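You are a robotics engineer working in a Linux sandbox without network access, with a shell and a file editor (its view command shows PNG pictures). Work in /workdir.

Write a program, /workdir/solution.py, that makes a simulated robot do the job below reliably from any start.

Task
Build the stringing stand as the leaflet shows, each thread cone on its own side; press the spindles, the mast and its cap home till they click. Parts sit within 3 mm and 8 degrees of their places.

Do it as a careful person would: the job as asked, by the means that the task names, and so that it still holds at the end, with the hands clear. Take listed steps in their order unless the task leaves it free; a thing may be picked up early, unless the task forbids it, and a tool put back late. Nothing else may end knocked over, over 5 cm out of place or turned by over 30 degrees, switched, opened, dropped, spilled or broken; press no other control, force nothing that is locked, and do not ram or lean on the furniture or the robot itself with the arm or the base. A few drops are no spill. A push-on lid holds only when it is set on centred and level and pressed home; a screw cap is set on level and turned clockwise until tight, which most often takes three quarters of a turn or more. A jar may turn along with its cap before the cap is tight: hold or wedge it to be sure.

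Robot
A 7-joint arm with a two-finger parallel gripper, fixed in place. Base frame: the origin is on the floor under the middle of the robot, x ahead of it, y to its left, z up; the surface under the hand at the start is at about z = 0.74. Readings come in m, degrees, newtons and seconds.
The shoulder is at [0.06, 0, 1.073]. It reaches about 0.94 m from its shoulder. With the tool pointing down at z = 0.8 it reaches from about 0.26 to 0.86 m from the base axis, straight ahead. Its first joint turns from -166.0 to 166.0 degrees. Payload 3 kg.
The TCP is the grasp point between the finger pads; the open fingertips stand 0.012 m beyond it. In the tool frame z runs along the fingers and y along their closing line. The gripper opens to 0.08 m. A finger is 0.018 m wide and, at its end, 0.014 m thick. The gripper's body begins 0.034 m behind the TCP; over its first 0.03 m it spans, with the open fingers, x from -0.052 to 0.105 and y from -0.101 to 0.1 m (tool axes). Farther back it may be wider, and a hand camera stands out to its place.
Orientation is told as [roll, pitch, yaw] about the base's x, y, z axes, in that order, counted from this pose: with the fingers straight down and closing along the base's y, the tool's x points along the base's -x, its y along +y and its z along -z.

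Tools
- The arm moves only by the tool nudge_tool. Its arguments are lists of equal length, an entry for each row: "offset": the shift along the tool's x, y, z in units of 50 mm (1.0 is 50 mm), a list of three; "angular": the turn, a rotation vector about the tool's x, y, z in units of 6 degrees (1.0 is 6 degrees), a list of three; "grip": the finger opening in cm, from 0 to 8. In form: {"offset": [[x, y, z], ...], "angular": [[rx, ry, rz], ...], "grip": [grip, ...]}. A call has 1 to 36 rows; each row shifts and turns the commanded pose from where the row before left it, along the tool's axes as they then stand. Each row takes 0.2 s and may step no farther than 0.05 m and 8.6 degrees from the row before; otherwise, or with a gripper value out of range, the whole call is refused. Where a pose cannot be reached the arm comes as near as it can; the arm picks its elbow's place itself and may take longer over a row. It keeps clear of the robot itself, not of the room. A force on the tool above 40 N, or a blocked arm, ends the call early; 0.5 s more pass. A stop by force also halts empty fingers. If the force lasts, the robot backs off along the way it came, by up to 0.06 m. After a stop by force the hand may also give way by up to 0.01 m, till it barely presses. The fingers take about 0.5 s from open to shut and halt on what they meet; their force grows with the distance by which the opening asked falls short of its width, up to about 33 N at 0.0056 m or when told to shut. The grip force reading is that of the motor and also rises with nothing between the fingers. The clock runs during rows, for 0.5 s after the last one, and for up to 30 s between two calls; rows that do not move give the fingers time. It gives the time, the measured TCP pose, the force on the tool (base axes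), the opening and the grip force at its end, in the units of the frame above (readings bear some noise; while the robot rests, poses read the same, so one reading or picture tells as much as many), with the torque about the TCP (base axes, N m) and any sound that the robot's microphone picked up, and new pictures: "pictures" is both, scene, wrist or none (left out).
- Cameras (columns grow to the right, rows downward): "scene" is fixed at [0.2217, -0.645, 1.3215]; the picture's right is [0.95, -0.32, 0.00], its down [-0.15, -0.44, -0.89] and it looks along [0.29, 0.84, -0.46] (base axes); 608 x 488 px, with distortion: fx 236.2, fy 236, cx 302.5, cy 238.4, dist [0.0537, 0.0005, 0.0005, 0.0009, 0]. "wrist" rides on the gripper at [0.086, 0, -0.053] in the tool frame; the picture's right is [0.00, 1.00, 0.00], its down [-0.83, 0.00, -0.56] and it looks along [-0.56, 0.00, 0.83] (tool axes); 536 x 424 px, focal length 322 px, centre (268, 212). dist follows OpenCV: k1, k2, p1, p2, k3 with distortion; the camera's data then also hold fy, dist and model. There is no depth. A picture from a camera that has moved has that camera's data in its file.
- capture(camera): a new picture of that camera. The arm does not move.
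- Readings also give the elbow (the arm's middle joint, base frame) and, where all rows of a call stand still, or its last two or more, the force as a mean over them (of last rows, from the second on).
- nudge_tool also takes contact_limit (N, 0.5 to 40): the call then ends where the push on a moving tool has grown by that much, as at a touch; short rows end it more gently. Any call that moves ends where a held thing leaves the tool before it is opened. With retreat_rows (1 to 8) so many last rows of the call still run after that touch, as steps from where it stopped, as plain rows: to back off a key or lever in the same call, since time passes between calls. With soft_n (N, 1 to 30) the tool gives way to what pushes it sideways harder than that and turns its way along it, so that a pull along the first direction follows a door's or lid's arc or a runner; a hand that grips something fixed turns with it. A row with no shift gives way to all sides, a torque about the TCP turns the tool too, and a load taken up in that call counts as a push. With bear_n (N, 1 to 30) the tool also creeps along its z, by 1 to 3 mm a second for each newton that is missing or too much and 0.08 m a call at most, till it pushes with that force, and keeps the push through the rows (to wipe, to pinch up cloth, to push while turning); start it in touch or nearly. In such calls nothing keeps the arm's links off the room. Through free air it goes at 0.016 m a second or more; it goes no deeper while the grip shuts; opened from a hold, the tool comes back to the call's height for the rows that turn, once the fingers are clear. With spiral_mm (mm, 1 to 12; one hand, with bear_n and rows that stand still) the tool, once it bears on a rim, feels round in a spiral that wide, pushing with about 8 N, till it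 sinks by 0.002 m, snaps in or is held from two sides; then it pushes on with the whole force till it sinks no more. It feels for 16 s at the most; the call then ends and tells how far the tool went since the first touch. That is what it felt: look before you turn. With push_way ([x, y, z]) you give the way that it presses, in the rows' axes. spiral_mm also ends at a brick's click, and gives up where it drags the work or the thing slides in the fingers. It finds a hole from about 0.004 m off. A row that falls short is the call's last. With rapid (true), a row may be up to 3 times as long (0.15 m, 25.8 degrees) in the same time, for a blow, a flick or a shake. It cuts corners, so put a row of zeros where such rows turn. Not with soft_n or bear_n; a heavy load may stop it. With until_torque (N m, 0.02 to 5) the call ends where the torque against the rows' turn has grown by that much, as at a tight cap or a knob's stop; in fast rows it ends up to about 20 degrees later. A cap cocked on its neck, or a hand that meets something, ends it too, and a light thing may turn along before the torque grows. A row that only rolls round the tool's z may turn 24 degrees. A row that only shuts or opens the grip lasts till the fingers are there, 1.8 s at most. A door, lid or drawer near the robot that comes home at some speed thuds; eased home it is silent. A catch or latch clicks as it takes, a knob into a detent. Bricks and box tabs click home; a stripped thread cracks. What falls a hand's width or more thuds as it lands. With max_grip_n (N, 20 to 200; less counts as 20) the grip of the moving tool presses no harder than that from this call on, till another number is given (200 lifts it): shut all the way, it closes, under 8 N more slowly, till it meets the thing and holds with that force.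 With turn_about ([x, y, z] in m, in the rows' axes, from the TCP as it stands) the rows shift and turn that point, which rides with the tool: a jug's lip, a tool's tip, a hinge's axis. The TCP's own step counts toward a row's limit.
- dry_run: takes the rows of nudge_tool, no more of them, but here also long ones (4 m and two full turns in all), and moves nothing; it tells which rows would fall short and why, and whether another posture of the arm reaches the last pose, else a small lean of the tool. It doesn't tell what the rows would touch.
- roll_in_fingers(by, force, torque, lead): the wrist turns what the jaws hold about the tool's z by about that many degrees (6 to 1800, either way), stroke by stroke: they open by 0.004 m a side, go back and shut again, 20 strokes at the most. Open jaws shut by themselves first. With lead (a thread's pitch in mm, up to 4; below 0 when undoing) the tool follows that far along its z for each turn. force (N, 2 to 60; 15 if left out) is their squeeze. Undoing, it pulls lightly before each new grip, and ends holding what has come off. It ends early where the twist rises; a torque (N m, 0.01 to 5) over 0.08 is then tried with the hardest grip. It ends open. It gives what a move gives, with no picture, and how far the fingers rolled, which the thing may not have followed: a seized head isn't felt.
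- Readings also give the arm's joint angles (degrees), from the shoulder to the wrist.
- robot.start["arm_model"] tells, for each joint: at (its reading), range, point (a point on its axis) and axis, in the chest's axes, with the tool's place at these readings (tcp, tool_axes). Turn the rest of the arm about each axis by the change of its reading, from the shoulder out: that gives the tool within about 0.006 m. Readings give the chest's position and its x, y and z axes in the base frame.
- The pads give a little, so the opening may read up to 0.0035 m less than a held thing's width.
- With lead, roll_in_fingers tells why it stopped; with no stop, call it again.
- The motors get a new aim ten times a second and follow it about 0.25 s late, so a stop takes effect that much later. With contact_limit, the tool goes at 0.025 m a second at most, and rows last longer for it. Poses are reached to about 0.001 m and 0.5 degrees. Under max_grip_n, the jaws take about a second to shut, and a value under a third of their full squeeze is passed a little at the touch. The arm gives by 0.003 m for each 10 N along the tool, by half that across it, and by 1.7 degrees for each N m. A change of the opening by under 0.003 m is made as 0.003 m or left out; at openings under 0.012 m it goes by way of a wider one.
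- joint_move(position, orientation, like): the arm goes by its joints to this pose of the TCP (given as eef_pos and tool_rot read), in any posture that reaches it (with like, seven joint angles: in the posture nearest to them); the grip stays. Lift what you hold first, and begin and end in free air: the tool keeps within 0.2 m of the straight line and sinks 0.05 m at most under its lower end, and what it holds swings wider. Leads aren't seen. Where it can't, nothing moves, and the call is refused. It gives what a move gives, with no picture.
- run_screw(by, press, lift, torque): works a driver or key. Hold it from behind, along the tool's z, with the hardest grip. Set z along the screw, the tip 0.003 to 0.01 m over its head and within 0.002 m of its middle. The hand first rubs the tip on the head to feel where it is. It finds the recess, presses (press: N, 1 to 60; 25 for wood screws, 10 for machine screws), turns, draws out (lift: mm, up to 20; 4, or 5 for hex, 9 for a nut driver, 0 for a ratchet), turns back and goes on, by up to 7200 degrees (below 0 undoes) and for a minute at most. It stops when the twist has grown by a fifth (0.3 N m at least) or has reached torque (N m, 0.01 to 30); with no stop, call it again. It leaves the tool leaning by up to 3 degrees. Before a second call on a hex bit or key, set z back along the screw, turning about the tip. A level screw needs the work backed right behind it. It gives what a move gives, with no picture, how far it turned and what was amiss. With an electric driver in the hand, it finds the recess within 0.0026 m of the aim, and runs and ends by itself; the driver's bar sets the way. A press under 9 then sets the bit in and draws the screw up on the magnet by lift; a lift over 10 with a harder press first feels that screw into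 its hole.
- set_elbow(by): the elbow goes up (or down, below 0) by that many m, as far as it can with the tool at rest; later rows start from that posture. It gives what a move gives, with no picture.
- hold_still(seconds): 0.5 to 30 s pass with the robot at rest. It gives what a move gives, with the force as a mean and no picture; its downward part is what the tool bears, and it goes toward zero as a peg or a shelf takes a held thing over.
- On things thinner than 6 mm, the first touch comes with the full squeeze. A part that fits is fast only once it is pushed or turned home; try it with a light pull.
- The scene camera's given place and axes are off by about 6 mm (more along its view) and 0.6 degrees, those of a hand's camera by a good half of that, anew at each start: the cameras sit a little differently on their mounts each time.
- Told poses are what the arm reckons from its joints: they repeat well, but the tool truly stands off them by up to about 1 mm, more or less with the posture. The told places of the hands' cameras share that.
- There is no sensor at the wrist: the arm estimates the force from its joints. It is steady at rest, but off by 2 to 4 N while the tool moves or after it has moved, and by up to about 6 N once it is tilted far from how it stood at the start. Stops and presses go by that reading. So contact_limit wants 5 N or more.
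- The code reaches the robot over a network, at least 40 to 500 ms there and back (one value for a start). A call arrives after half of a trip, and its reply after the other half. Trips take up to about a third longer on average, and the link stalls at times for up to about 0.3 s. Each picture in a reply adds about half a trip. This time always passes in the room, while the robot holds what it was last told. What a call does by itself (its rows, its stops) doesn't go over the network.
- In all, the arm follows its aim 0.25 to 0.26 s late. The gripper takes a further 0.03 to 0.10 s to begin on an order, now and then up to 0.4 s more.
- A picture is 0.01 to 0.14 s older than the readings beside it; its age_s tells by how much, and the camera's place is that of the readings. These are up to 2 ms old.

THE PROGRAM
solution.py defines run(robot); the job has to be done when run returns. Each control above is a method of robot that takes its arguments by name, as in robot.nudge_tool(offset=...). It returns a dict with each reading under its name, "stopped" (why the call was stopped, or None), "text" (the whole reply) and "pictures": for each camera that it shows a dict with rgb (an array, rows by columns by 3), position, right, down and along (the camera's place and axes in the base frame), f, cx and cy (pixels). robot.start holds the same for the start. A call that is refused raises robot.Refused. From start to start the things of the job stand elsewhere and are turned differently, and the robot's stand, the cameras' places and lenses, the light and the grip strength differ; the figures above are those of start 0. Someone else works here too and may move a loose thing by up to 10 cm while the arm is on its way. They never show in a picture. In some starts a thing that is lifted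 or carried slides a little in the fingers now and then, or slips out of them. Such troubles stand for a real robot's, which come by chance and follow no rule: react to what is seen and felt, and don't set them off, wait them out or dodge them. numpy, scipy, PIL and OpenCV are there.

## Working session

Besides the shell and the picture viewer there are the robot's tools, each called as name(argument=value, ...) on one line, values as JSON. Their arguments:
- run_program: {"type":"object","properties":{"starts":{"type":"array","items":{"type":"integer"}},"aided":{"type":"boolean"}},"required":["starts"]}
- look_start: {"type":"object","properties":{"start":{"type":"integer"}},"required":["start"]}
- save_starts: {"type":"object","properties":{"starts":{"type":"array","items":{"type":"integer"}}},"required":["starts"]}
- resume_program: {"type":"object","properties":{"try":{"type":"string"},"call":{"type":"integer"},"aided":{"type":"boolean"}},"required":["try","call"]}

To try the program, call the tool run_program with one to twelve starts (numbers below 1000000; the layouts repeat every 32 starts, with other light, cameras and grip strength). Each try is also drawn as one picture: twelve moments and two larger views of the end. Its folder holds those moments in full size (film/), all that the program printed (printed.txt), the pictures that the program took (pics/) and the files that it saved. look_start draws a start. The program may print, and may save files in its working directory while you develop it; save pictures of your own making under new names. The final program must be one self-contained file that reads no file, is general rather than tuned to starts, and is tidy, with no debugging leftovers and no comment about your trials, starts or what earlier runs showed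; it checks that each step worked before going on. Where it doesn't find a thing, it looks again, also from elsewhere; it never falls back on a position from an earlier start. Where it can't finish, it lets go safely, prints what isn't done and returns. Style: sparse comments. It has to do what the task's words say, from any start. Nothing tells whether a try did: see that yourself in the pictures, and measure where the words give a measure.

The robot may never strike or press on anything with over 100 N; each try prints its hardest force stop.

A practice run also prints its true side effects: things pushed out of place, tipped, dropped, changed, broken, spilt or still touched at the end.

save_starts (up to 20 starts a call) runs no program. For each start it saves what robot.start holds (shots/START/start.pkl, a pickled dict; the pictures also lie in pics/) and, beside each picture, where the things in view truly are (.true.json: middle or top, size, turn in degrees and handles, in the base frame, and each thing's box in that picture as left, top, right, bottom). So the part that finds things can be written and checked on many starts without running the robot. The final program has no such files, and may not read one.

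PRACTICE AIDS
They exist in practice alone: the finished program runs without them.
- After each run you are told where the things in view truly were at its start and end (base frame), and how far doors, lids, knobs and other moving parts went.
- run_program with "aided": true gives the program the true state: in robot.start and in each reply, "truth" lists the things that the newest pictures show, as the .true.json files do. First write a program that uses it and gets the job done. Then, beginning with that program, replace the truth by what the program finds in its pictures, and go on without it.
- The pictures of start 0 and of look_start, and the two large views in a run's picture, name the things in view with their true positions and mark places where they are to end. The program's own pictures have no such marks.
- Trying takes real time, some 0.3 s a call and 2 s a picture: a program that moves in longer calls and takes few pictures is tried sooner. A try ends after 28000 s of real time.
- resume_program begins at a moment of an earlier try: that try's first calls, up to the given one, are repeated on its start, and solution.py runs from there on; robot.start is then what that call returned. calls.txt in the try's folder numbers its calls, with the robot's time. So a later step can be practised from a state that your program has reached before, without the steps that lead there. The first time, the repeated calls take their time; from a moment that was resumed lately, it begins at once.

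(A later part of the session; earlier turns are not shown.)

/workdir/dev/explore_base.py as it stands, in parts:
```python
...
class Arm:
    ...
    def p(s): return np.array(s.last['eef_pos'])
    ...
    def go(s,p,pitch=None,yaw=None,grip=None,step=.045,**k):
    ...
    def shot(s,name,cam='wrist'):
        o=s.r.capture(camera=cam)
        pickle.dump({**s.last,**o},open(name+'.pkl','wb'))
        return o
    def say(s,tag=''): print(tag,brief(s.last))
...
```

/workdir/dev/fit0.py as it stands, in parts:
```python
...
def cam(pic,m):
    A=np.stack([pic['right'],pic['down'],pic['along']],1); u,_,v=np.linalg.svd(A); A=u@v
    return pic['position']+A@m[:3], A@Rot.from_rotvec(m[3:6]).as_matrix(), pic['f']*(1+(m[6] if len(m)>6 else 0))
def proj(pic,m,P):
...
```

View /workdir/tmp/a.png

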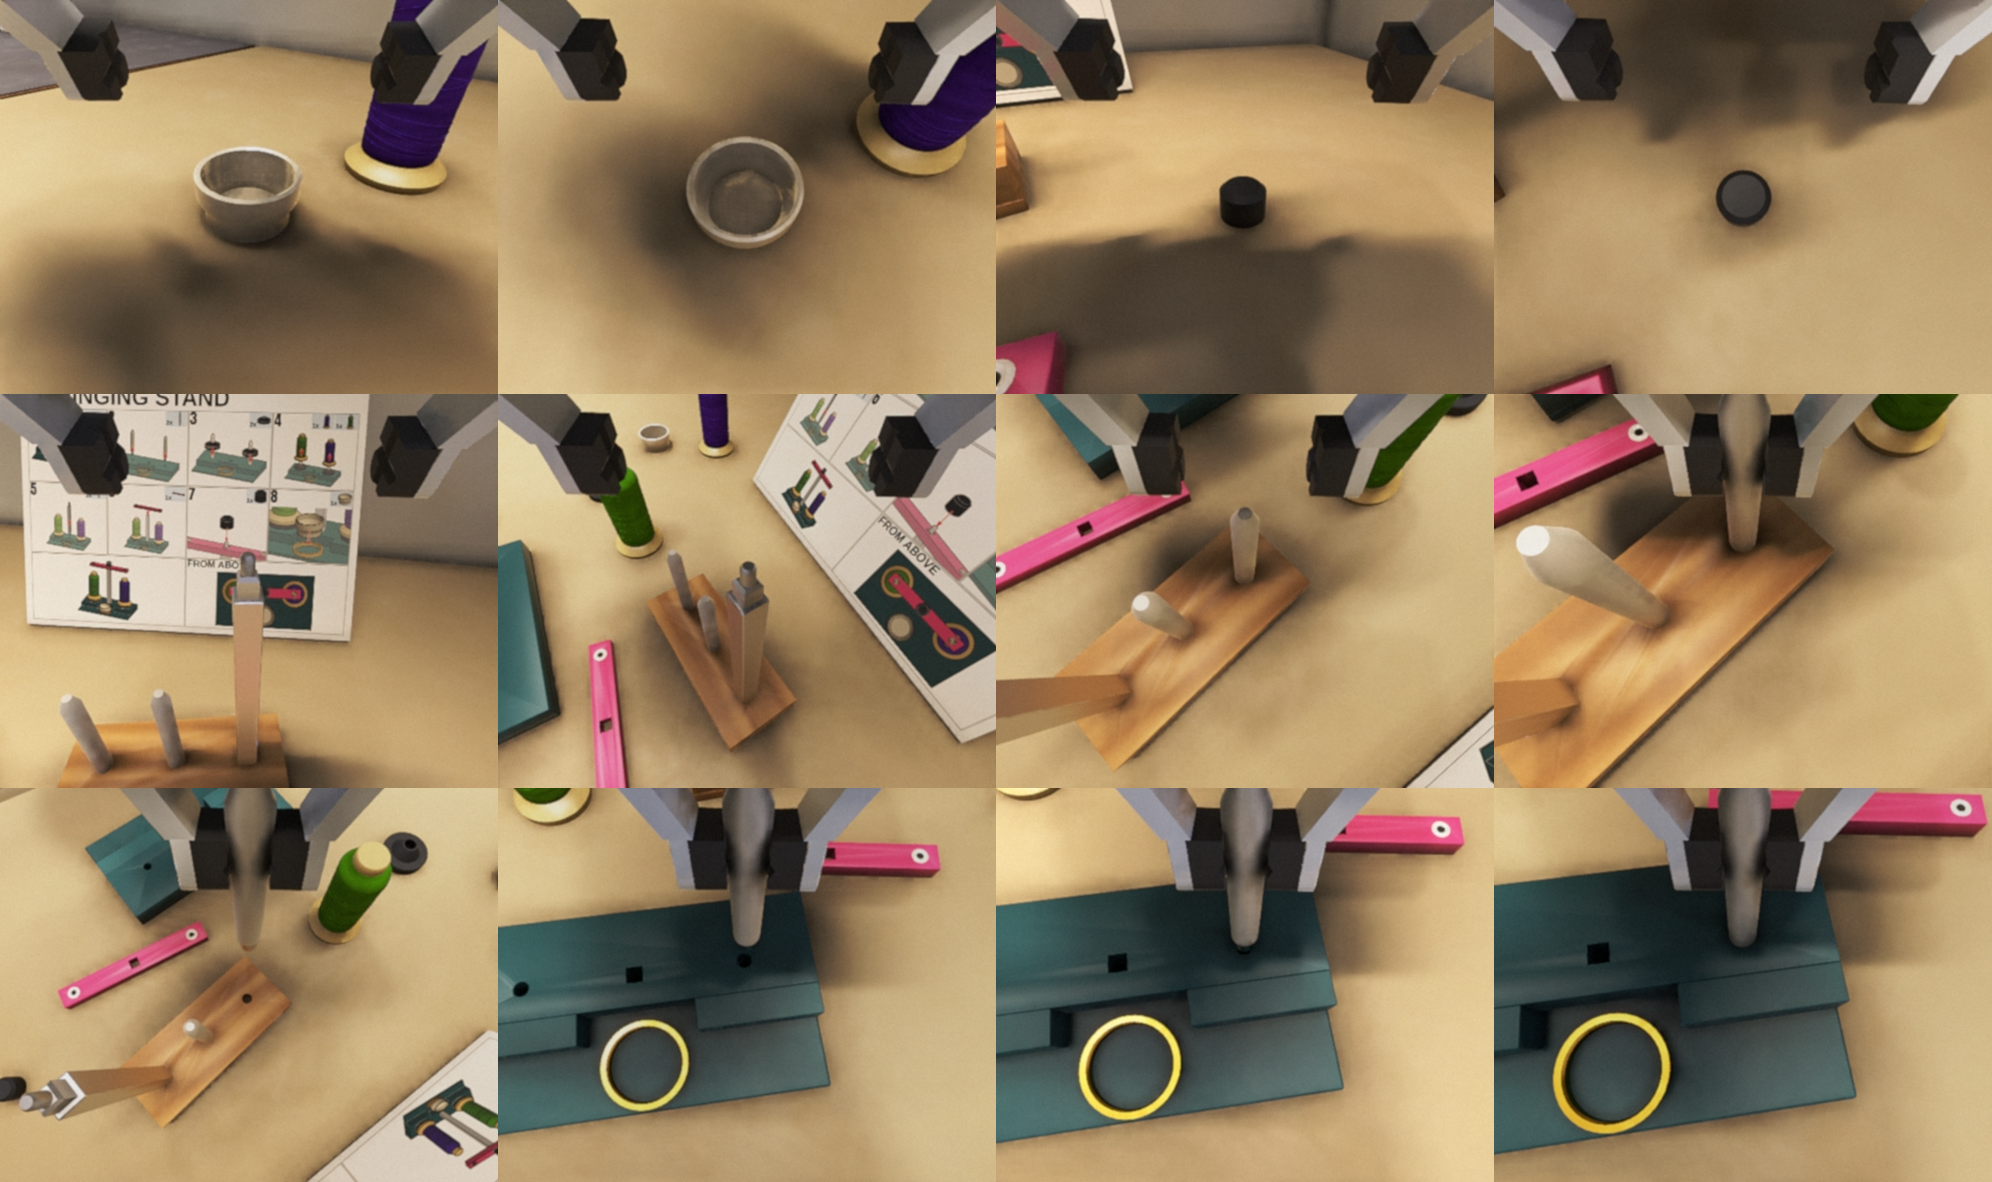

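```bash
cd /workdir; mkdir -p src; cat > src/00_head.py <<'E'
"""Builds the stringing stand: spindles, seats, cones, mast, guide arm, cap and bead cup."""
import cv2
import numpy as np
from scipy.spatial import ConvexHull
from scipy.spatial.transform import Rotation

TABLE = 0.74
SHOULDER = np.array([0.06, 0.0, 1.073])
UP = np.array([0.0, 0.0, 1.0])


class Trouble(Exception):
    """A step went wrong and has to be taken up again."""


# ---------------------------------------------------------------- geometry

def frame(p=(0, 0, 0), R=None):
    T = np.eye(4)
    T[:3, 3] = p
    if R is not None:
        T[:3, :3] = R
    return T


def turn(axis, degrees):
    return Rotation.from_rotvec(np.radians(degrees) * np.eye(3)["xyz".index(axis)]).as_matrix()


def standing(x, y, yaw=0.0, z=TABLE):
    return frame((x, y, z), turn("z", yaw))


def apply(T, points):
    return np.asarray(points) @ T[:3, :3].T + T[:3, 3]


def inverse(T):
    return frame(-T[:3, :3].T @ T[:3, 3], T[:3, :3].T)


def yaw_of(T):
    return np.degrees(np.arctan2(T[1, 0], T[0, 0]))


def tilt_of(T):
    return np.degrees(np.arccos(np.clip(T[2, 2], -1, 1)))


def wrap(degrees, period=360.0):
    return (degrees + period / 2) % period - period / 2


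def bearing(p):
    return np.degrees(np.arctan2(p[..., 1], p[..., 0] - SHOULDER[0]))


def radius(p):
    return np.hypot(p[..., 0] - SHOULDER[0], p[..., 1])


def polar(r, degrees, z):
    a = np.radians(degrees)
    return np.stack(np.broadcast_arrays(SHOULDER[0] + r * np.cos(a), r * np.sin(a), z), -1)


def apart(a, b):
    return float(np.hypot(a[0] - b[0], a[1] - b[1]))


def circle(r, z, x=0.0, y=0.0, n=32):
    a = np.arange(n) * 2 * np.pi / n
    return np.stack([x + r * np.cos(a), y + r * np.sin(a), np.full(n, z)], 1)


def rectangle(x0, x1, y0, y1, z):
    return np.array([[x0, y0, z], [x1, y0, z], [x1, y1, z], [x0, y1, z]], float)


class Solid:
    """A convex piece of a thing."""

    def __init__(self, points):
        self.points = points
        self.planes = np.unique(ConvexHull(points).equations.round(7), axis=0)
        self.middle = (points.min(0) + points.max(0)) / 2
        self.size = np.linalg.norm(points - self.middle, axis=1).max()

    def hides(self, eye, points):
        """Which lines of sight from eye to the points pass through this piece."""
        normals, offsets = self.planes[:, :3], self.planes[:, 3] + 0.0003
        start = normals @ eye + offsets
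        rate = (points - eye) @ normals.T
        cross = -start / np.where(np.abs(rate) < 1e-12, 1e-12, rate)
        enter = np.where(rate <= -1e-12, cross, 0).max(1)
        leave = np.where(rate > -1e-12, cross, 1).min(1)
        return enter < leave


def box(x0, x1, y0, y1, z0, z1):
    return Solid(np.vstack([rectangle(x0, x1, y0, y1, z0), rectangle(x0, x1, y0, y1, z1)]))


def post(half, z0, z1):
    return box(-half, half, -half, half, z0, z1)


def lathe(*profile):
    return Solid(np.vstack([circle(r, z) for r, z in profile]))


class Shape:
    """Convex pieces, and closed lines that show on faces looking up."""

    def __init__(self, solids, marks=()):
        self.solids, self.marks = solids, marks
        self.points = np.vstack([s.points for s in solids])
        self.low, self.high = self.points.min(0), self.points.max(0)
        self.middle = (self.low + self.high) / 2
        self.size = np.linalg.norm(self.points - self.middle, axis=1).max()
E
cat > src/20_fit.py <<'E'


# ---------------------------------------------------------------- pictures and edge fitting

class View:
    """A picture of the hand's camera, with the hand as it stood."""

    def __init__(self, picture, tool, opening, mount):
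        self.rgb = np.asarray(picture["rgb"], np.float32)
        self.height, self.width = self.rgb.shape[:2]
        axes = np.stack([picture["right"], picture["down"], picture["along"]], 1)
        self.told = frame(picture["position"], Rotation.from_matrix(axes).as_matrix())
        self.f = picture["f"]
        self.centre = np.array([picture["cx"], picture["cy"]]) - 0.5
        self.tool, self.opening = tool, opening
        self.remount(mount)
        self.soft = cv2.GaussianBlur(self.rgb, (0, 0), 1.0)
        level = np.log(self.soft + 25)
        self.gx = cv2.Sobel(level, cv2.CV_32F, 1, 0, scale=0.125)
        self.gy = cv2.Sobel(level, cv2.CV_32F, 0, 1, scale=0.125)

    def remount(self, mount):
        self.pose = self.told @ frame(mount[:3], Rotation.from_rotvec(mount[3:]).as_matrix())
        self.eye = self.pose[:3, 3]

    def local(self, points):
        return (points - self.eye) @ self.pose[:3, :3]

    def project(self, points):
        q = self.local(points)
        return self.centre + self.f * q[..., :2] / np.maximum(q[..., 2:], 0.01)

    def on_plane(self, pixels, z):
        flat = (np.asarray(pixels, float) - self.centre) / self.f
        rays = np.concatenate([flat, np.ones_like(flat[..., :1])], -1) @ self.pose[:3, :3].T
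        return self.eye + rays * (z - self.eye[2]) / np.minimum(rays[..., 2:], -0.05)

    def inside(self, pixels, border=4):
        return ((pixels > border) & (pixels < np.array([self.width, self.height]) - 1 - border)).all(-1)

    def fingers(self):
        return [(FINGERS[side], self.tool @ frame((0, side * self.opening / 2, 0))) for side in (-1, 1)]

    def sees(self, points, blockers):
        seen = self.inside(self.project(points)) & (self.local(points)[:, 2] > 0.02)
        for shape, T in list(blockers) + self.fingers():
            if not seen.any():
                break
            back = inverse(T)
            eye, local = apply(back, self.eye), apply(back, points)
            rays = local - eye
            along = np.clip(rays @ (shape.middle - eye) / (rays ** 2).sum(1), 0, 1)
            near = seen & (np.linalg.norm(eye + along[:, None] * rays - shape.middle, axis=1) < shape.size)
            if near.any():
                seen[near] = ~np.any([s.hides(eye, local[near]) for s in shape.solids], 0)
        return seen


def sample(image, pixels):
    grid = np.asarray(pixels, np.float32).reshape(len(pixels), -1, 2)
    out = cv2.remap(image, grid, None, cv2.INTER_LINEAR, borderMode=cv2.BORDER_REPLICATE)
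    return out.reshape(pixels.shape[:-1] + image.shape[2:])


def outline(view, shape, T, blockers=(), step=2.5):
    """Points on the visible edges, in the thing's frame, and the edges' normals in the picture."""
    loops = []
    for solid in shape.solids:
        hull = cv2.convexHull(view.project(apply(T, solid.points)).astype(np.float32), returnPoints=False)
        loops.append(solid.points[hull[:, 0]])
    eye = apply(inverse(T), view.eye)
    loops += [mark for mark in shape.marks if eye[2] > mark[0, 2] + 0.01]
    points, normals = [np.zeros((0, 3))], [np.zeros((0, 2))]
    for loop in loops:
        loop = np.vstack([loop, loop[:1]])
        sides = np.diff(view.project(apply(T, loop)), axis=0)
        lengths = np.linalg.norm(sides, axis=1) + 1e-9
        ends = np.cumsum(lengths)
        count = int(np.clip(ends[-1] / step, 6, 160))
        at = (np.arange(count) + 0.5) * ends[-1] / count
        i = np.searchsorted(ends, at)
        part = 1 - (ends[i] - at) / lengths[i]
        points.append(loop[i] + part[:, None] * (loop[i + 1] - loop[i]))
        normals.append(np.stack([sides[i, 1], -sides[i, 0]], 1) / lengths[i, None])
    points, normals = np.vstack(points), np.vstack(normals)
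    seen = view.sees(apply(T, points), [(shape, T), *blockers])
    # A line that runs inside a flat face of another piece is no edge.
    for solid in shape.solids:
        depth = points @ solid.planes[:, :3].T + solid.planes[:, 3]
        if len(solid.points) == 8 and not shape.marks:
            seen &= (np.sort(depth, 1)[:, -2] > -0.001) | (depth.max(1) > 0.0003)
    return points[seen], normals[seen]


def edge_strength(view, pixels, normals):
    """How clearly an edge with these normals shows at these pixels, from 0 to 1."""
    gx, gy = sample(view.gx, pixels), sample(view.gy, pixels)
    nx, ny = normals[..., :1], normals[..., 1:]
    across = np.linalg.norm(gx * nx + gy * ny, axis=-1)
    along = np.linalg.norm(gx * ny - gy * nx, axis=-1)
    clear = np.maximum(across - 1.5 * along, 0)
    return clear / (clear + 0.04)


def find_edges(view, pixels, normals, width):
    """The nearest clear edge along each normal: its offset in pixels and its weight."""
    steps = np.arange(-width - 2, width + 2.01, 0.5)
    tangents = normals[:, ::-1] * [1, -1]
    line = pixels[:, None] + steps[None, :, None] * normals[:, None]
    profile = sum(sample(view.rgb, line + k * tangents[:, None]) for k in (-1, 0, 1)) / 3
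    slope = cv2.filter2D(profile, -1, np.array([[-1, -2, -1.5, 0, 1.5, 2, 1]], np.float32) / 8.5)
    slope = np.linalg.norm(slope, axis=2)
    peaks = (slope >= np.roll(slope, 1, 1)) & (slope >= np.roll(slope, -1, 1)) & (np.abs(steps) <= width)
    i = (peaks * np.sqrt(slope) * np.exp(-0.7 * (steps / width) ** 2)).argmax(1)
    rows = np.arange(len(i))
    before, peak, after = slope[rows, i - 1], slope[rows, i], slope[rows, (i + 1) % len(steps)]
    offsets = steps[i] + 0.25 * (before - after) / np.minimum(before - 2 * peak + after, -1e-6)
    weights = edge_strength(view, pixels + offsets[:, None] * normals, normals) * peaks[rows, i]
    return np.where(weights > 0, offsets, 0), weights


def fit_edges(scene, spread, widths=(4, 2.5, 1.5, 1.5), start=None):
    """Finds the parameters v for which scene(v), a list of (view, shape, pose, blockers), meets the
    edges in the pictures. spread is the prior's width for each parameter. Also gives the support."""
    spread = np.asarray(spread, float)
    v = np.zeros(len(spread)) if start is None else np.array(start, float)
    support = 0.0
    for width in widths:
        found = []
        for view, shape, T, blockers in scene(v):
            points, normals = outline(view, shape, T, blockers)
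            if len(points) == 0:
                found.append((points, normals, normals, np.zeros(0)))
                continue
            pixels = view.project(apply(T, points))
            offsets, weights = find_edges(view, pixels, normals, width)
            found.append((points, normals, pixels + offsets[:, None] * normals, weights))
        weights = np.concatenate([f[3] for f in found])
        if len(weights) < 10:
            return v, 0.0

        def misses(u):
            return np.concatenate([((view.project(apply(T, f[0])) - f[2]) * f[1]).sum(1)
                                   for (view, _, T, _), f in zip(scene(u), found)])

        miss = misses(v)
        J = np.stack([(misses(v + d) - miss) / 0.01 for d in np.diag(spread) * 0.01], 1)
        change = np.zeros(len(v))
        for _ in range(5):
            w = weights / (1 + ((miss + J @ change) / (0.3 * width)) ** 2)
            change = np.linalg.solve(J.T @ (J * w[:, None]) + np.eye(len(v)), -J.T @ (w * miss) - v / spread)
        v = v + change * spread
        support = float(np.mean(weights * np.exp(-(miss + J @ change) ** 2)))
    return v, support
E
cat > dev/geo.py <<'E'
import pickle,sys
exec(open('/workdir/src/00_head.py').read())
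def finger(s): return Shape([Solid(np.array([[x,s*y,z] for x in(-.0105,.0105) for y,z in((-.001,.013),(.015,.013),(-.001,-.012),(.018,-.012))])),Solid(np.array([[x,s*y,z] for x in(-.012,.012) for y,z in((.002,-.008),(.019,-.008),(.004,-.04),(.03,-.04))]))])
FINGERS={s:finger(s) for s in(-1,1)}
exec(open('/workdir/src/20_fit.py').read())
R0=np.diag([-1.,1,-1])
def load(f,m):
    d=pickle.load(open(f,'rb')); return View(d['pictures']['wrist'],frame(d['eef_pos'],Rotation.from_euler('xyz',d['tool_rot'],degrees=True).as_matrix()@R0),d['gripper_width'],m)
def draw(items,size=490):
    ims=[]
    for view,shape,T,bl in items:
        P,n=outline(view,shape,T,bl); u=view.project(apply(T,P))
        if len(u)==0: u=view.project(apply(T,shape.points))
        lo,hi=u.min(0),u.max(0); c=(lo+hi)/2; k=min(8,size/((hi-lo).max()+16))
        Mx=np.array([[k,0,size/2-k*c[0]],[0,k,size/2-k*c[1]]]); im=cv2.warpAffine((255*(view.rgb[:,:,::-1]/255)**.7).astype(np.uint8),Mx,(size,size),flags=cv2.INTER_CUBIC)
        for q in u@Mx[:,:2].T+Mx[:,2]: cv2.circle(im,(int(q[0]*16),int(q[1]*16)),14,(0,0,255),-1,cv2.LINE_AA,4)
        ims.append(im[::-1,::-1])
    return ims
def sheet(ims,out='/workdir/tmp/a.png',cols=4):
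    ims=list(ims); cols=min(cols,len(ims))
    while len(ims)%cols: ims.append(ims[0]*0)
    cv2.imwrite(out,np.vstack([np.hstack(ims[i:i+cols]) for i in range(0,len(ims),cols)]))
def geofit(views,make,g,pose,fixed=(),extra=lambda g:[]):
    """fit geometry g (dict, mm) by coordinate re-building"""
    names=[k for k in g if k not in fixed]; g=dict(g); g0=dict(g)
    for width in (5,4,3,2,1.5,1.5,1.5):
        sh=make(g); T=pose(g); J=[];r=[];W=[]
        shs=[(make({**g,k:g[k]+.02}),pose({**g,k:g[k]+.02})) for k in names]
        allp=lambda s:np.vstack([x.points for x in s.solids]+list(s.marks))
        for v in views:
            P,n=outline(v,sh,T,extra(g)); 
            if len(P)==0: continue
            u=v.project(apply(T,P)); o,w=find_edges(v,u,n,width)
            cols=[]
            for s2,T2 in shs:
                P2,n2=outline(v,s2,T2,extra(g),step=.7); u2=v.project(apply(T2,P2))
                # nearest with a similar normal
                A=allp(sh);B=allp(s2)
                d=np.linalg.norm(P[:,None]-A[None],axis=2)
                # displacement by interpolation along hull segment: use two-outline difference
                P3,n3=outline(v,s2,T2,extra(g))
                if len(P3)!=len(P):
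                    j=np.linalg.norm(P[:,None]-P3[None],axis=2).argmin(1); P3=P3[j]
                cols.append(np.clip(((v.project(apply(T2,P3))-u)*n).sum(1)/.02,-4,4))
            J.append(np.stack(cols,1)); r.append(-o); W.append(w)
        J=np.vstack(J);r=np.concatenate(r);W=np.concatenate(W); ch=np.zeros(len(names)); off=np.array([g[k]-g0[k] for k in names])
        for _ in range(5):
            w=W/(1+((r+J@ch)/(.3*width))**2); ch=np.linalg.solve(J.T@(J*w[:,None])+np.eye(len(ch))*.3,-J.T@(w*r)-.3*off)
        for k,c in zip(names,ch): g[k]+=c
    print({k:round(float(v),2) for k,v in g.items()},'sup',np.mean(W*np.exp(-(r+J@ch)**2)).round(2))
    return g,draw([(v,make(g),pose(g),extra(g)) for v in views])
if __name__=='__main__':
    BASE=Shape([box(-.115,.115,-.065,0,0,.006),box(-.115,.115,0,.065,0,.026),box(-.115,-.036,-.02,.001,0,.026),box(.036,.115,-.02,.001,0,.026)],
       [circle(.0046,.026,s*.07,.02,16) for s in(-1,1)]+[rectangle(-.005,.005,.015,.025,.026),circle(.0274,.0145,0,-.035),circle(.0234,.0145,0,-.035)])
    V=[load(f'/workdir/runs/006_start22/b{i}.pkl',np.zeros(6)) for i in range(6)]
    def scene(v):
        for w in V: w.remount(v[3:])
        return [(w,BASE,standing(.438+v[0],-.057+v[1],-82+v[2]),[]) for w in V]
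    import time;t=time.time()
    v,s=fit_edges(scene,[.01,.01,3,.004,.004,.004,.008,.008,.008],(8,6,4,2.5,1.5,1.5)); print(v.round(5),s,time.time()-t); m=v[3:]; np.save('/workdir/tmp/m22.npy',m)
    L=lambda *fs:[load(f'/workdir/runs/00{f[0]}_start22/{f[1:]}.pkl',m) for f in fs]
    pose=lambda g:standing(g['x']/1e3,g['y']/1e3,g.get('yaw',0))
    la=lambda *p:lathe(*[(r/1e3,z/1e3) for r,z in p]); ci=lambda r,z,x=0:circle(r/1e3,z/1e3,x/1e3)
    ims=[]
    g,i=geofit(L('7s0','7s1'),lambda g:Shape([la((g['r'],0),(g['r'],g['h'])),la((g['rb'],g['h']),(g['rt'],g['H']))],[ci(g['r'],g['h']),ci(g['rh'],g['H'])]),dict(x=590,y=162,r=28,h=10,rb=18,rt=9,H=22,rh=7),pose); ims+=i
    g,i=geofit(L('7k0','7k1'),lambda g:Shape([la((g['r'],0),(g['r'],g['h']),(g['rt'],g['H']))],[ci(g['rt'],g['H'])]),dict(x=619,y=-351,r=12,h=16,rt=9,H=19),pose); ims+=i
    g,i=geofit(L('7u0','7u1','6u0'),lambda g:Shape([la((g['r0'],0),(g['r1'],g['h'])),la((g['r2'],g['h']),(g['r'],g['H']))],[ci(g['r'],g['H']),ci(g['ri'],g['H'])]),dict(x=686,y=263,r0=21,r1=22,r2=24,h=12,r=26,ri=23,H=27),pose); ims+=i
    g,i=geofit(L('6c0','6s1','6u0'),lambda g:Shape([la((g['rf'],0),(g['rf'],g['hf']),(g['r0'],g['h0'])),la((g['r0'],g['h0']),(g['r1'],g['h1']),(g['r2'],g['h2'])),la((g['rk'],g['h2']),(g['rk2'],g['H']))],[ci(g['rk2'],g['H'])]),dict(x=622,y=39,rf=31,hf=3,r0=24,h0=9,r1=21,h1=96,r2=15,h2=108,rk=13,rk2=13,H=117),pose); ims+=i
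    g,i=geofit(L('6a0','7a1'),lambda g:Shape([box(-g['X']/1e3,g['X']/1e3,-g['Y']/1e3,g['Y']/1e3,0,g['H']/1e3)],[rectangle(-g['q']/1e3,g['q']/1e3,-g['q']/1e3,g['q']/1e3,g['H']/1e3)]+[ci(r,g['H']+.5,s*g['e']) for s in(-1,1) for r in(g['re'],g['ri'])]),dict(x=560,y=-187,yaw=-91,X=85,Y=11,H=11,q=5,e=70,re=6,ri=2.5),pose); ims+=i
    g,i=geofit(L('6p0','7p1','7m1','7h1'),lambda g:Shape([box(-g['X']/1e3,g['X']/1e3,-g['Y']/1e3,g['Y']/1e3,0,g['H']/1e3)],[rectangle(-g['X']/1e3,g['X']/1e3,-g['Y']/1e3,g['Y']/1e3,g['H']/1e3)]),dict(x=672,y=-153,yaw=-76,X=85,Y=35,H=28),pose); ims+=i
    sheet(ims)
E
cd dev; time python3 geo.py
```

```text
[-0.00131 -0.00058  0.23852  0.00036  0.00061  0.00494 -0.00074 -0.00564
 -0.00537] 0.5597315324839772 0.3629598617553711
{'x': 588.88, 'y': 161.24, 'r': 28.28, 'h': 9.18, 'rb': 17.99, 'rt': 10.78, 'H': 21.8, 'rh': 7.55} sup 0.71
{'x': 617.76, 'y': -351.21, 'r': 11.99, 'h': 14.93, 'rt': 9.28, 'H': 17.8} sup 0.78
{'x': 685.04, 'y': 262.46, 'r0': 22.73, 'r1': 24.17, 'r2': 22.75, 'h': 13.07, 'r': 26.45, 'ri': 23.04, 'H': 25.45} sup 0.58
{'x': 619.46, 'y': 38.12, 'rf': 27.94, 'hf': 3.69, 'r0': 22.3, 'h0': 14.73, 'r1': 22.91, 'h1': 98.57, 'r2': 14.57, 'h2': 109.68, 'rk': 14.36, 'rk2': 13.27, 'H': 117.63} sup 0.59
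{'x': 558.63, 'y': -187.22, 'yaw': -91.04, 'X': 85.23, 'Y': 10.75, 'H': 11.78, 'q': 5.27, 'e': 70.27, 're': 6.46, 'ri': 2.46} sup 0.71
{'x': 670.51, 'y': -154.07, 'yaw': -76.11, 'X': 85.32, 'Y': 35.13, 'H': 27.14} sup 0.43
real	0m14.798s
user	0m12.422s
sys	0m2.542s
```

View /workdir/tmp/a.png

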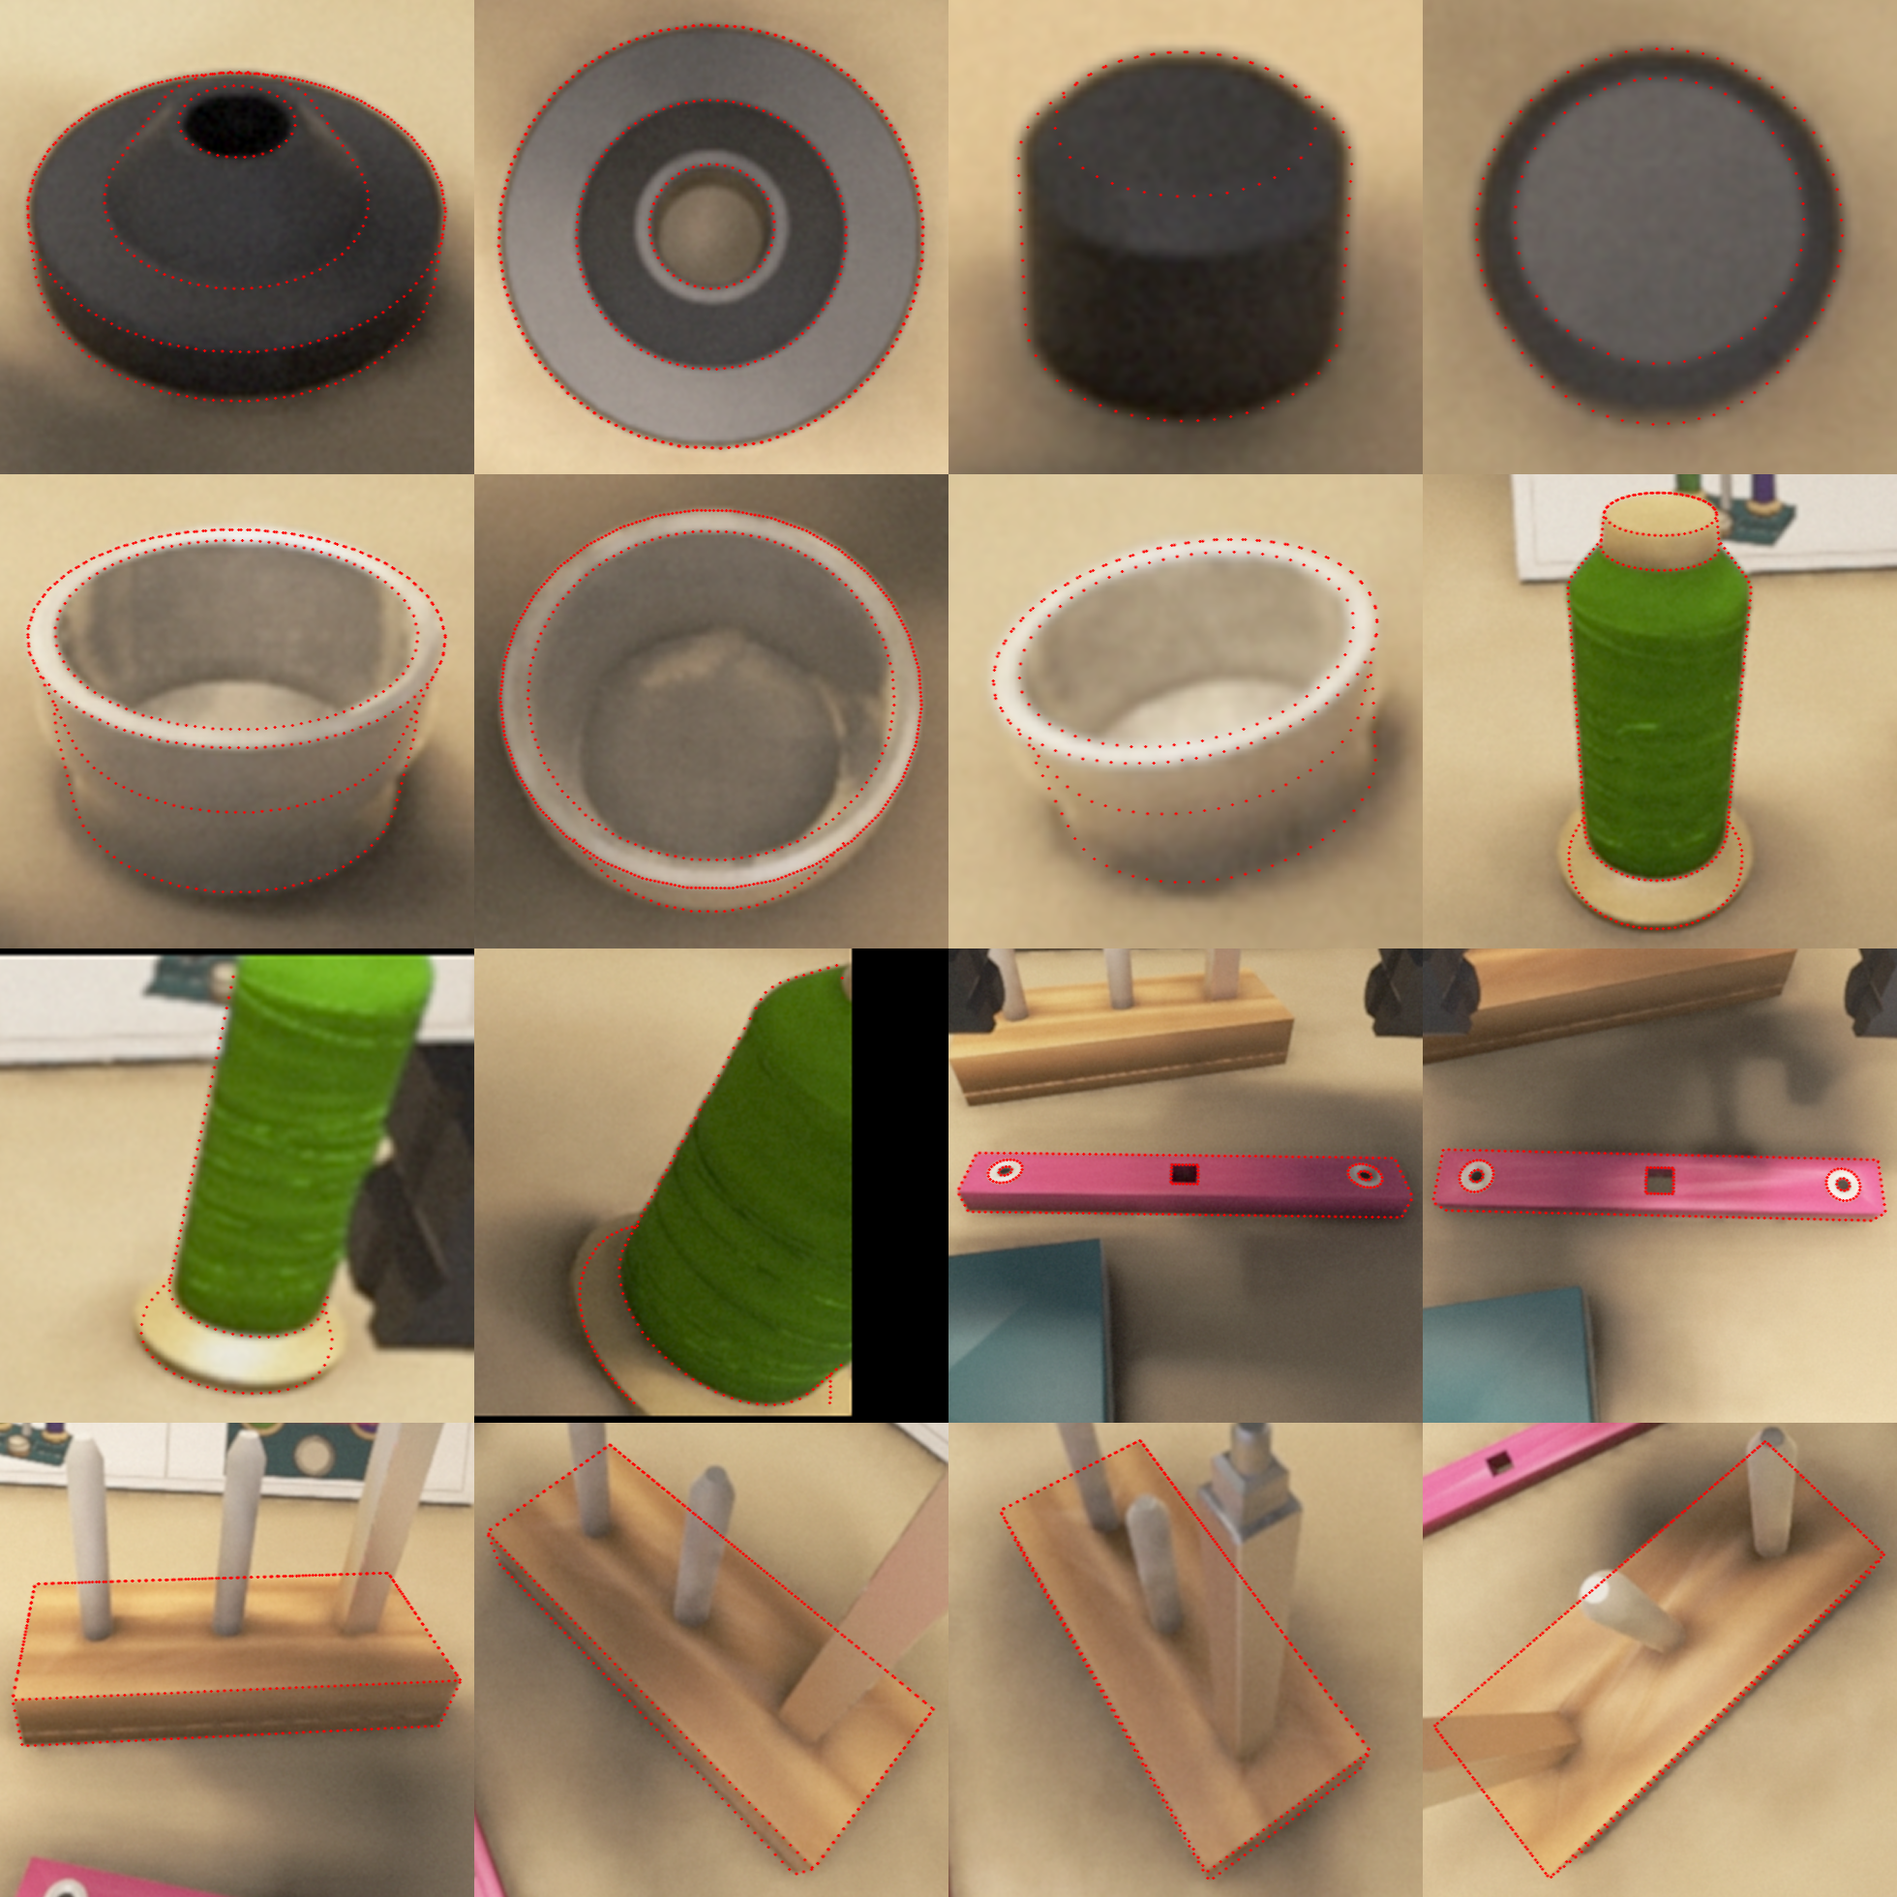

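```bash
cd /workdir/dev; cat > geo2.py <<'E'
from geo import *
m=np.load('/workdir/tmp/m22.npy')
L=lambda *fs:[load(f'/workdir/runs/00{f[0]}_start22/{f[1:]}.pkl',m) for f in fs]
pose=lambda g:standing(g['x']/1e3,g['y']/1e3,g.get('yaw',0))
la=lambda *p:lathe(*[(r/1e3,z/1e3) for r,z in p]); ci=lambda r,z,x=0:circle(r/1e3,z/1e3,x/1e3)
po=lambda h,a,b:post(h/1e3,a/1e3,b/1e3); sq=lambda h,z:rectangle(-h/1e3,h/1e3,-h/1e3,h/1e3,z/1e3)
ims=[]
g,i=geofit(L('6p0','7p1','7h1','7h3'),lambda g:Shape([la((g['r'],27.5),(g['r'],g['h']),(g['rt'],g['H']))],[ci(g['rt'],g['H'])]),dict(x=670.7,y=-154,r=6.3,h=104,rt=3,H=113),pose); ims+=i
g,i=geofit(L('7m0','7m1','7h5','4top2'),lambda g:Shape([po(g['a'],150,g['h']),po(g['b'],g['h'],g['h2']),la((g['r'],g['h2']),(g['r'],g['h3']),(g['rt'],g['H']))],[sq(g['a'],g['h']),sq(g['b'],g['h2'])]),dict(x=683.8,y=-207.5,yaw=-76,a=7.5,h=188,b=4.7,h2=198,r=3,h3=207,rt=2,H=209),pose); ims+=i
sheet(ims)
E
python3 geo2.py; cd ..; cat dev/explore_base.py > solution.py; cat >> solution.py <<'E'
B=np.array([.4369,-.0575]); YAW=np.radians(-81.7)
def onb(x,y,z): return np.array([B[0]+x*np.cos(YAW)-y*np.sin(YAW),B[1]+x*np.sin(YAW)+y*np.cos(YAW),z])
def run(robot):
    a=Arm(robot)
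    def over(p,pitch,yaw,hi,grip=None):
        a.go([a.p[0],a.p[1],hi]); a.go([p[0],p[1],hi],pitch,yaw,grip=grip)
    def exact(p,pitch,yaw): a.go(p,pitch,yaw,step=.02); a.go(p,pitch,yaw)
    def pick(n,p,pitch,yaw,w,hi=1.02):
        p=np.array(p); over(p,pitch,yaw,hi,w); a.go(p+[0,0,.04],pitch,yaw); exact(p,pitch,yaw); a.shot(n+'0')
        a.rel([0,0,0],grip=0); a.rel([0,0,0],2); a.say(n+' shut'); a.shot(n+'1'); a.rel([0,0,.03],4); a.say(n+' lift')
    def down(n,d,steps,lim=8):
        for i in range(steps):
            a.rel([0,0,-d],1,contact_limit=lim); a.say(n+' down')
            if a.last['stopped']: break
    def push(n):
        for i in range(8):
            a.rel([0,0,-.0015],1); a.say(n+' push')
            if a.last['ft_force'][2]>25 or 'heard' in a.last: break
    def rel(w): a.rel([0,0,0],grip=w); a.rel([0,0,0],2); a.say('open'); a.rel([0,0,.05],3)
    a.rel([0,0,.008],2); rel(4)
    pick('sp',[.6707,-.154,.832],20,145,3)
    H=onb(-.07,.02,.766+.079); over(H,20,0,1.02); exact(H+[0,0,.005],20,0); down('sp',.006,5); push('sp'); a.rel([0,0,.004]); rel(4)
    for n,p,x,yaw in(('sa',[.4058,.1463,.7545],.07,0),('sb',[.5889,.1612,.7545],-.07,-40)):
        pick(n,p,15,yaw,8)
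        H=onb(x,.02,.853+.0145); over(H,15,0,.95); exact(H+[0,0,.04],15,0); a.shot(n+'2'); exact(H+[0,0,.003],15,0); a.shot(n+'3'); down(n,.008,6); a.shot(n+'4'); rel(8); a.shot(n+'5')
    pick('c',[.6205,.038,.828],15,0,7)
    H=onb(-.07,.02,.853+.088); over(H,15,0,1.0); exact(H+[0,0,.03],15,0); a.shot('c2'); down('c',.012,12); a.shot('c3'); rel(7); a.shot('c4')
    pick('m',[.6838,-.2075,.91],15,14,4,1.05)
    H=onb(0,.02,.766+.159); over(H,15,8.3,1.1); a.shot('m2'); exact(H+[0,0,.03],15,8.3); a.shot('m3'); exact(H+[0,0,.004],15,8.3); a.shot('m4'); down('m',.005,6); push('m'); a.rel([0,0,.004]); rel(4); a.shot('m5')
    pick('a',[.5586,-.1872,.7535],10,89,5,1.05)
    H=onb(0,.02,.948+.0135); over(H,10,98.3,1.05); exact(H+[0,0,.03],10,98.3); a.shot('a2'); exact(H+[0,0,.003],10,98.3); a.shot('a3'); down('a',.005,8); a.shot('a4'); rel(5); a.shot('a5')
    pick('k',[.6178,-.3512,.7545],15,0,5,1.05)
    H=onb(0,.02,.948+.0145); over(H,15,8.3,1.05); exact(H+[0,0,.03],15,8.3); a.shot('k2'); exact(H+[0,0,.003],15,8.3); a.shot('k3'); down('k',.003,8); push('k'); a.rel([0,0,.004]); a.shot('k4'); rel(5); a.shot('k5')
    a.view('e',onb(0,0,.85),0,8,.3,1.05); a.shot('e2','scene')
E
```

```text
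{'x': 670.36, 'y': -154.34, 'r': 6.51, 'h': 106.19, 'rt': 3.09, 'H': 114.5} sup 0.47Traceback (most recent call last):
  File "/workdir/dev/geo2.py", line 9, in <module>
    g,i=geofit(L('7m0','7m1','7h5','4top2'),lambda g:Shape([po(g['a'],150,g['h']),po(g['b'],g['h'],g['h2']),la((g['r'],g['h2']),(g['r'],g['h3']),(g['rt'],g['H']))],[sq(g['a'],g['h']),sq(g['b'],g['h2'])]),dict(x=683.8,y=-207.5,yaw=-76,a=7.5,h=188,b=4.7,h2=198,r=3,h3=207,rt=2,H=209),pose); ims+=i
               ~^^^^^^^^^^^^^^^^^^^^^^^^^^^
  File "/workdir/dev/geo2.py", line 3, in <lambda>
    L=lambda *fs:[load(f'/workdir/runs/00{f[0]}_start22/{f[1:]}.pkl',m) for f in fs]
                  ~~~~^^^^^^^^^^^^^^^^^^^^^^^^^^^^^^^^^^^^^^^^^^^^^^^^^
  File "/workdir/dev/geo.py", line 8, in load
    d=pickle.load(open(f,'rb')); return View(d['pictures']['wrist'],frame(d['eef_pos'],Rotation.from_euler('xyz',d['tool_rot'],degrees=True).as_matrix()@R0),d['gripper_width'],m)
                                                                          ~^^^^^^^^^^^
KeyError: 'eef_pos'
```

resume_program(try="007_start22", call=97, aided=true)

```text
refused: call: 1 to 78 in that try
```

```bash
cd /workdir; tail -3 runs/007_start22/calls.txt; cd dev; sed -i "s/,'4top2'//" geo2.py; python3 geo2.py
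```

```text
76 79.3 s nudge_tool
77 80.1 s nudge_tool
78 80.2 s capture
{'x': 670.36, 'y': -154.34, 'r': 6.51, 'h': 106.19, 'rt': 3.09, 'H': 114.5} sup 0.47
{'x': 683.81, 'y': -207.65, 'yaw': -76.08, 'a': 7.2, 'h': 188.3, 'b': 4.91, 'h2': 198.3, 'r': 3.27, 'h3': 207.0, 'rt': 3.43, 'H': 209.07} sup 0.35
```

resume_program(try="007_start22", call=75, aided=true)

```text
start 22: the program ran to its end; ended at 305 s after 225 calls; force stops 1, the hardest at 40 N; side effects: none; picture: runs/008_start22/film.png
truly, at the start (base frame, m): stringing stand base middle [0.438, -0.057, 0.753], turned -82.0 degrees; cone seat middle [0.59, 0.162, 0.751], turned 124.0 degrees; lime thread cone middle [0.622, 0.039, 0.798], turned 66.0 degrees; cone seat middle [0.407, 0.147, 0.751], turned 141.0 degrees; violet thread cone middle [0.785, 0.221, 0.798], turned 111.0 degrees; thread guide arm middle [0.56, -0.187, 0.746], turned -91.0 degrees; small bead cup middle [0.686, 0.263, 0.753], turned -77.0 degrees; cone spindle middle [0.659, -0.1, 0.803], turned -76.0 degrees; cone spindle middle [0.672, -0.153, 0.803], turned -76.0 degrees; square mast middle [0.685, -0.207, 0.85], turned -76.0 degrees; mast cap middle [0.619, -0.351, 0.75], turned -142.0 degrees; spindle block middle [0.672, -0.153, 0.754], turned -76.0 degrees; stringing stand leaflet middle [0.929, -0.089, 0.873], turned -84.0 degrees
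truly, at the end (base frame, m): stringing stand base middle [0.438, -0.057, 0.753], turned -82.0 degrees; cone seat middle [0.449, 0.015, 0.777], turned 164.0 degrees; lime thread cone middle [0.448, 0.015, 0.835], turned 66.0 degrees; cone seat middle [0.468, -0.123, 0.777], turned 141.0 degrees; violet thread cone middle [0.785, 0.221, 0.799], turned 111.0 degrees; thread guide arm middle [0.39, -0.127, 0.757], turned -112.0 degrees; small bead cup middle [0.686, 0.263, 0.753], turned -77.0 degrees; cone spindle middle [0.468, -0.123, 0.802], turned 134.0 degrees; cone spindle middle [0.535, 0.031, 0.758], turned 80.0 degrees; square mast middle [0.556, -0.039, 0.763], turned -82.0 degrees; mast cap middle [0.352, -0.067, 0.752], turned -86.0 degrees; spindle block middle [0.67, -0.153, 0.754], turned -77.0 degrees
 down t287.5 p[0.4563, -0.0544, 0.9529] r[-0.1, 15.2, 8.1] F[-0.6, 0.8, 1.0] T[-0.12, -0.08, 0.06] w0.0233 ff25.0 st=None ['stops so far: 1, the hardest at 40 N']
k down t288.3 p[0.4566, -0.0544, 0.9504] r[-0.2, 15.2, 8.1] F[-1.0, 0.8, 0.9] T[-0.14, -0.12, 0.1] w0.0233 ff24.8 st=None ['stops so far: 1, the hardest at 40 N']
k down t289.1 p[0.4566, -0.0544, 0.947] r[-0.2, 15.2, 8.1] F[-1.3, 0.6, 0.7] T[-0.11, -0.11, 0.1] w0.0233 ff25.1 st=None ['stops so far: 1, the hardest at 40 N']
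k down t289.9 p[0.4566, -0.0546, 0.9439] r[-0.2, 15.2, 8.1] F[-0.7, 1.2, 1.0] T[-0.2, -0.11, 0.09] w0.0233 ff25.3 st=None ['stops so far: 1, the hardest at 40 N']
k down t290.7 p[0.4565, -0.0544, 0.9416] r[-0.1, 15.2, 8.1] F[-0.4, 1.0, 1.0] T[-0.13, -0.03, 0.06] w0.0233 ff25.2 st=None ['stops so far: 1, the hardest at 40 N']
k push t291.5 p[0.4568, -0.0544, 0.9402] r[-0.2, 15.2, 8.1] F[-0.5, 0.9, 1.1] T[-0.08, -0.04, 0.09] w0.0233 ff25.6 st=None ['stops so far: 1, the hardest at 40 N']
k push t292.3 p[0.4567, -0.0545, 0.938] r[-0.2, 15.2, 8.1] F[-0.9, 1.2, 0.9] T[-0.14, -0.09, 0.12] w0.0233 ff24.9 st=None ['stops so far: 1, the hardest at 40 N']
k push t293.1 p[0.4567, -0.0547, 0.937] r[-0.2, 15.2, 8.1] F[-0.8, 0.6, 1.0] T[-0.09, -0.07, 0.1] w0.0233 ff25.3 st=None ['stops so far: 1, the hardest at 40 N']
k push t293.9 p[0.4569, -0.0544, 0.9356] r[-0.2, 15.2, 8.1] F[-0.9, 0.2, 0.9] T[-0.07, -0.1, 0.08] w0.0233 ff25.2 st=None ['stops so far: 1, the hardest at 40 N']
k push t294.6 p[0.4569, -0.0546, 0.934] r[-0.2, 15.2, 8.1] F[-1.1, -0.1, 0.9] T[-0.03, -0.11, 0.11] w0.0233 ff24.4 st=None ['stops so far: 1, the hardest at 40 N']
k push t295.4 p[0.457, -0.0547, 0.9328] r[-0.2, 15.2, 8.1] F[-1.4, -0.3, 0.9] T[-0.03, -0.15, 0.11] w0.0233 ff24.7 st=None ['stops so far: 1, the hardest at 40 N']
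k push t296.2 p[0.457, -0.0546, 0.9311] r[-0.1, 15.2, 8.1] F[-1.4, 0.2, 0.8] T[-0.09, -0.19, 0.09] w0.0233 ff25.0 st=None ['stops so far: 1, the hardest at 40 N']
k push t297.1 p[0.4571, -0.0545, 0.9296] r[-0.2, 15.2, 8.1] F[-1.2, 0.2, 0.5] T[-0.1, -0.15, 0.08] w0.0233 ff25.2 st=None ['stops so far: 1, the hardest at 40 N']
open t300.0 p[0.4572, -0.0546, 0.9337] r[-0.2, 15.2, 8.6] F[-0.4, 0.4, -0.6] T[-0.15, -0.05, 0.05] w0.0504 ff0.0 st=None ['mean force: [-0.45, 0.29, -0.58]', 'stops so far: 1, the hardest at 40 N']
e [ 0.3551 -0.069   1.0452] t304.3 p[0.3557, -0.0685, 1.0454] r[0.0, 0.3, 7.7] F[-0.3, 1.3, 0.4] T[-0.08, 0.0, -0.03] w0.0504 ff0.1 st=None ['stops so far: 1, the hardest at 40 N']
```

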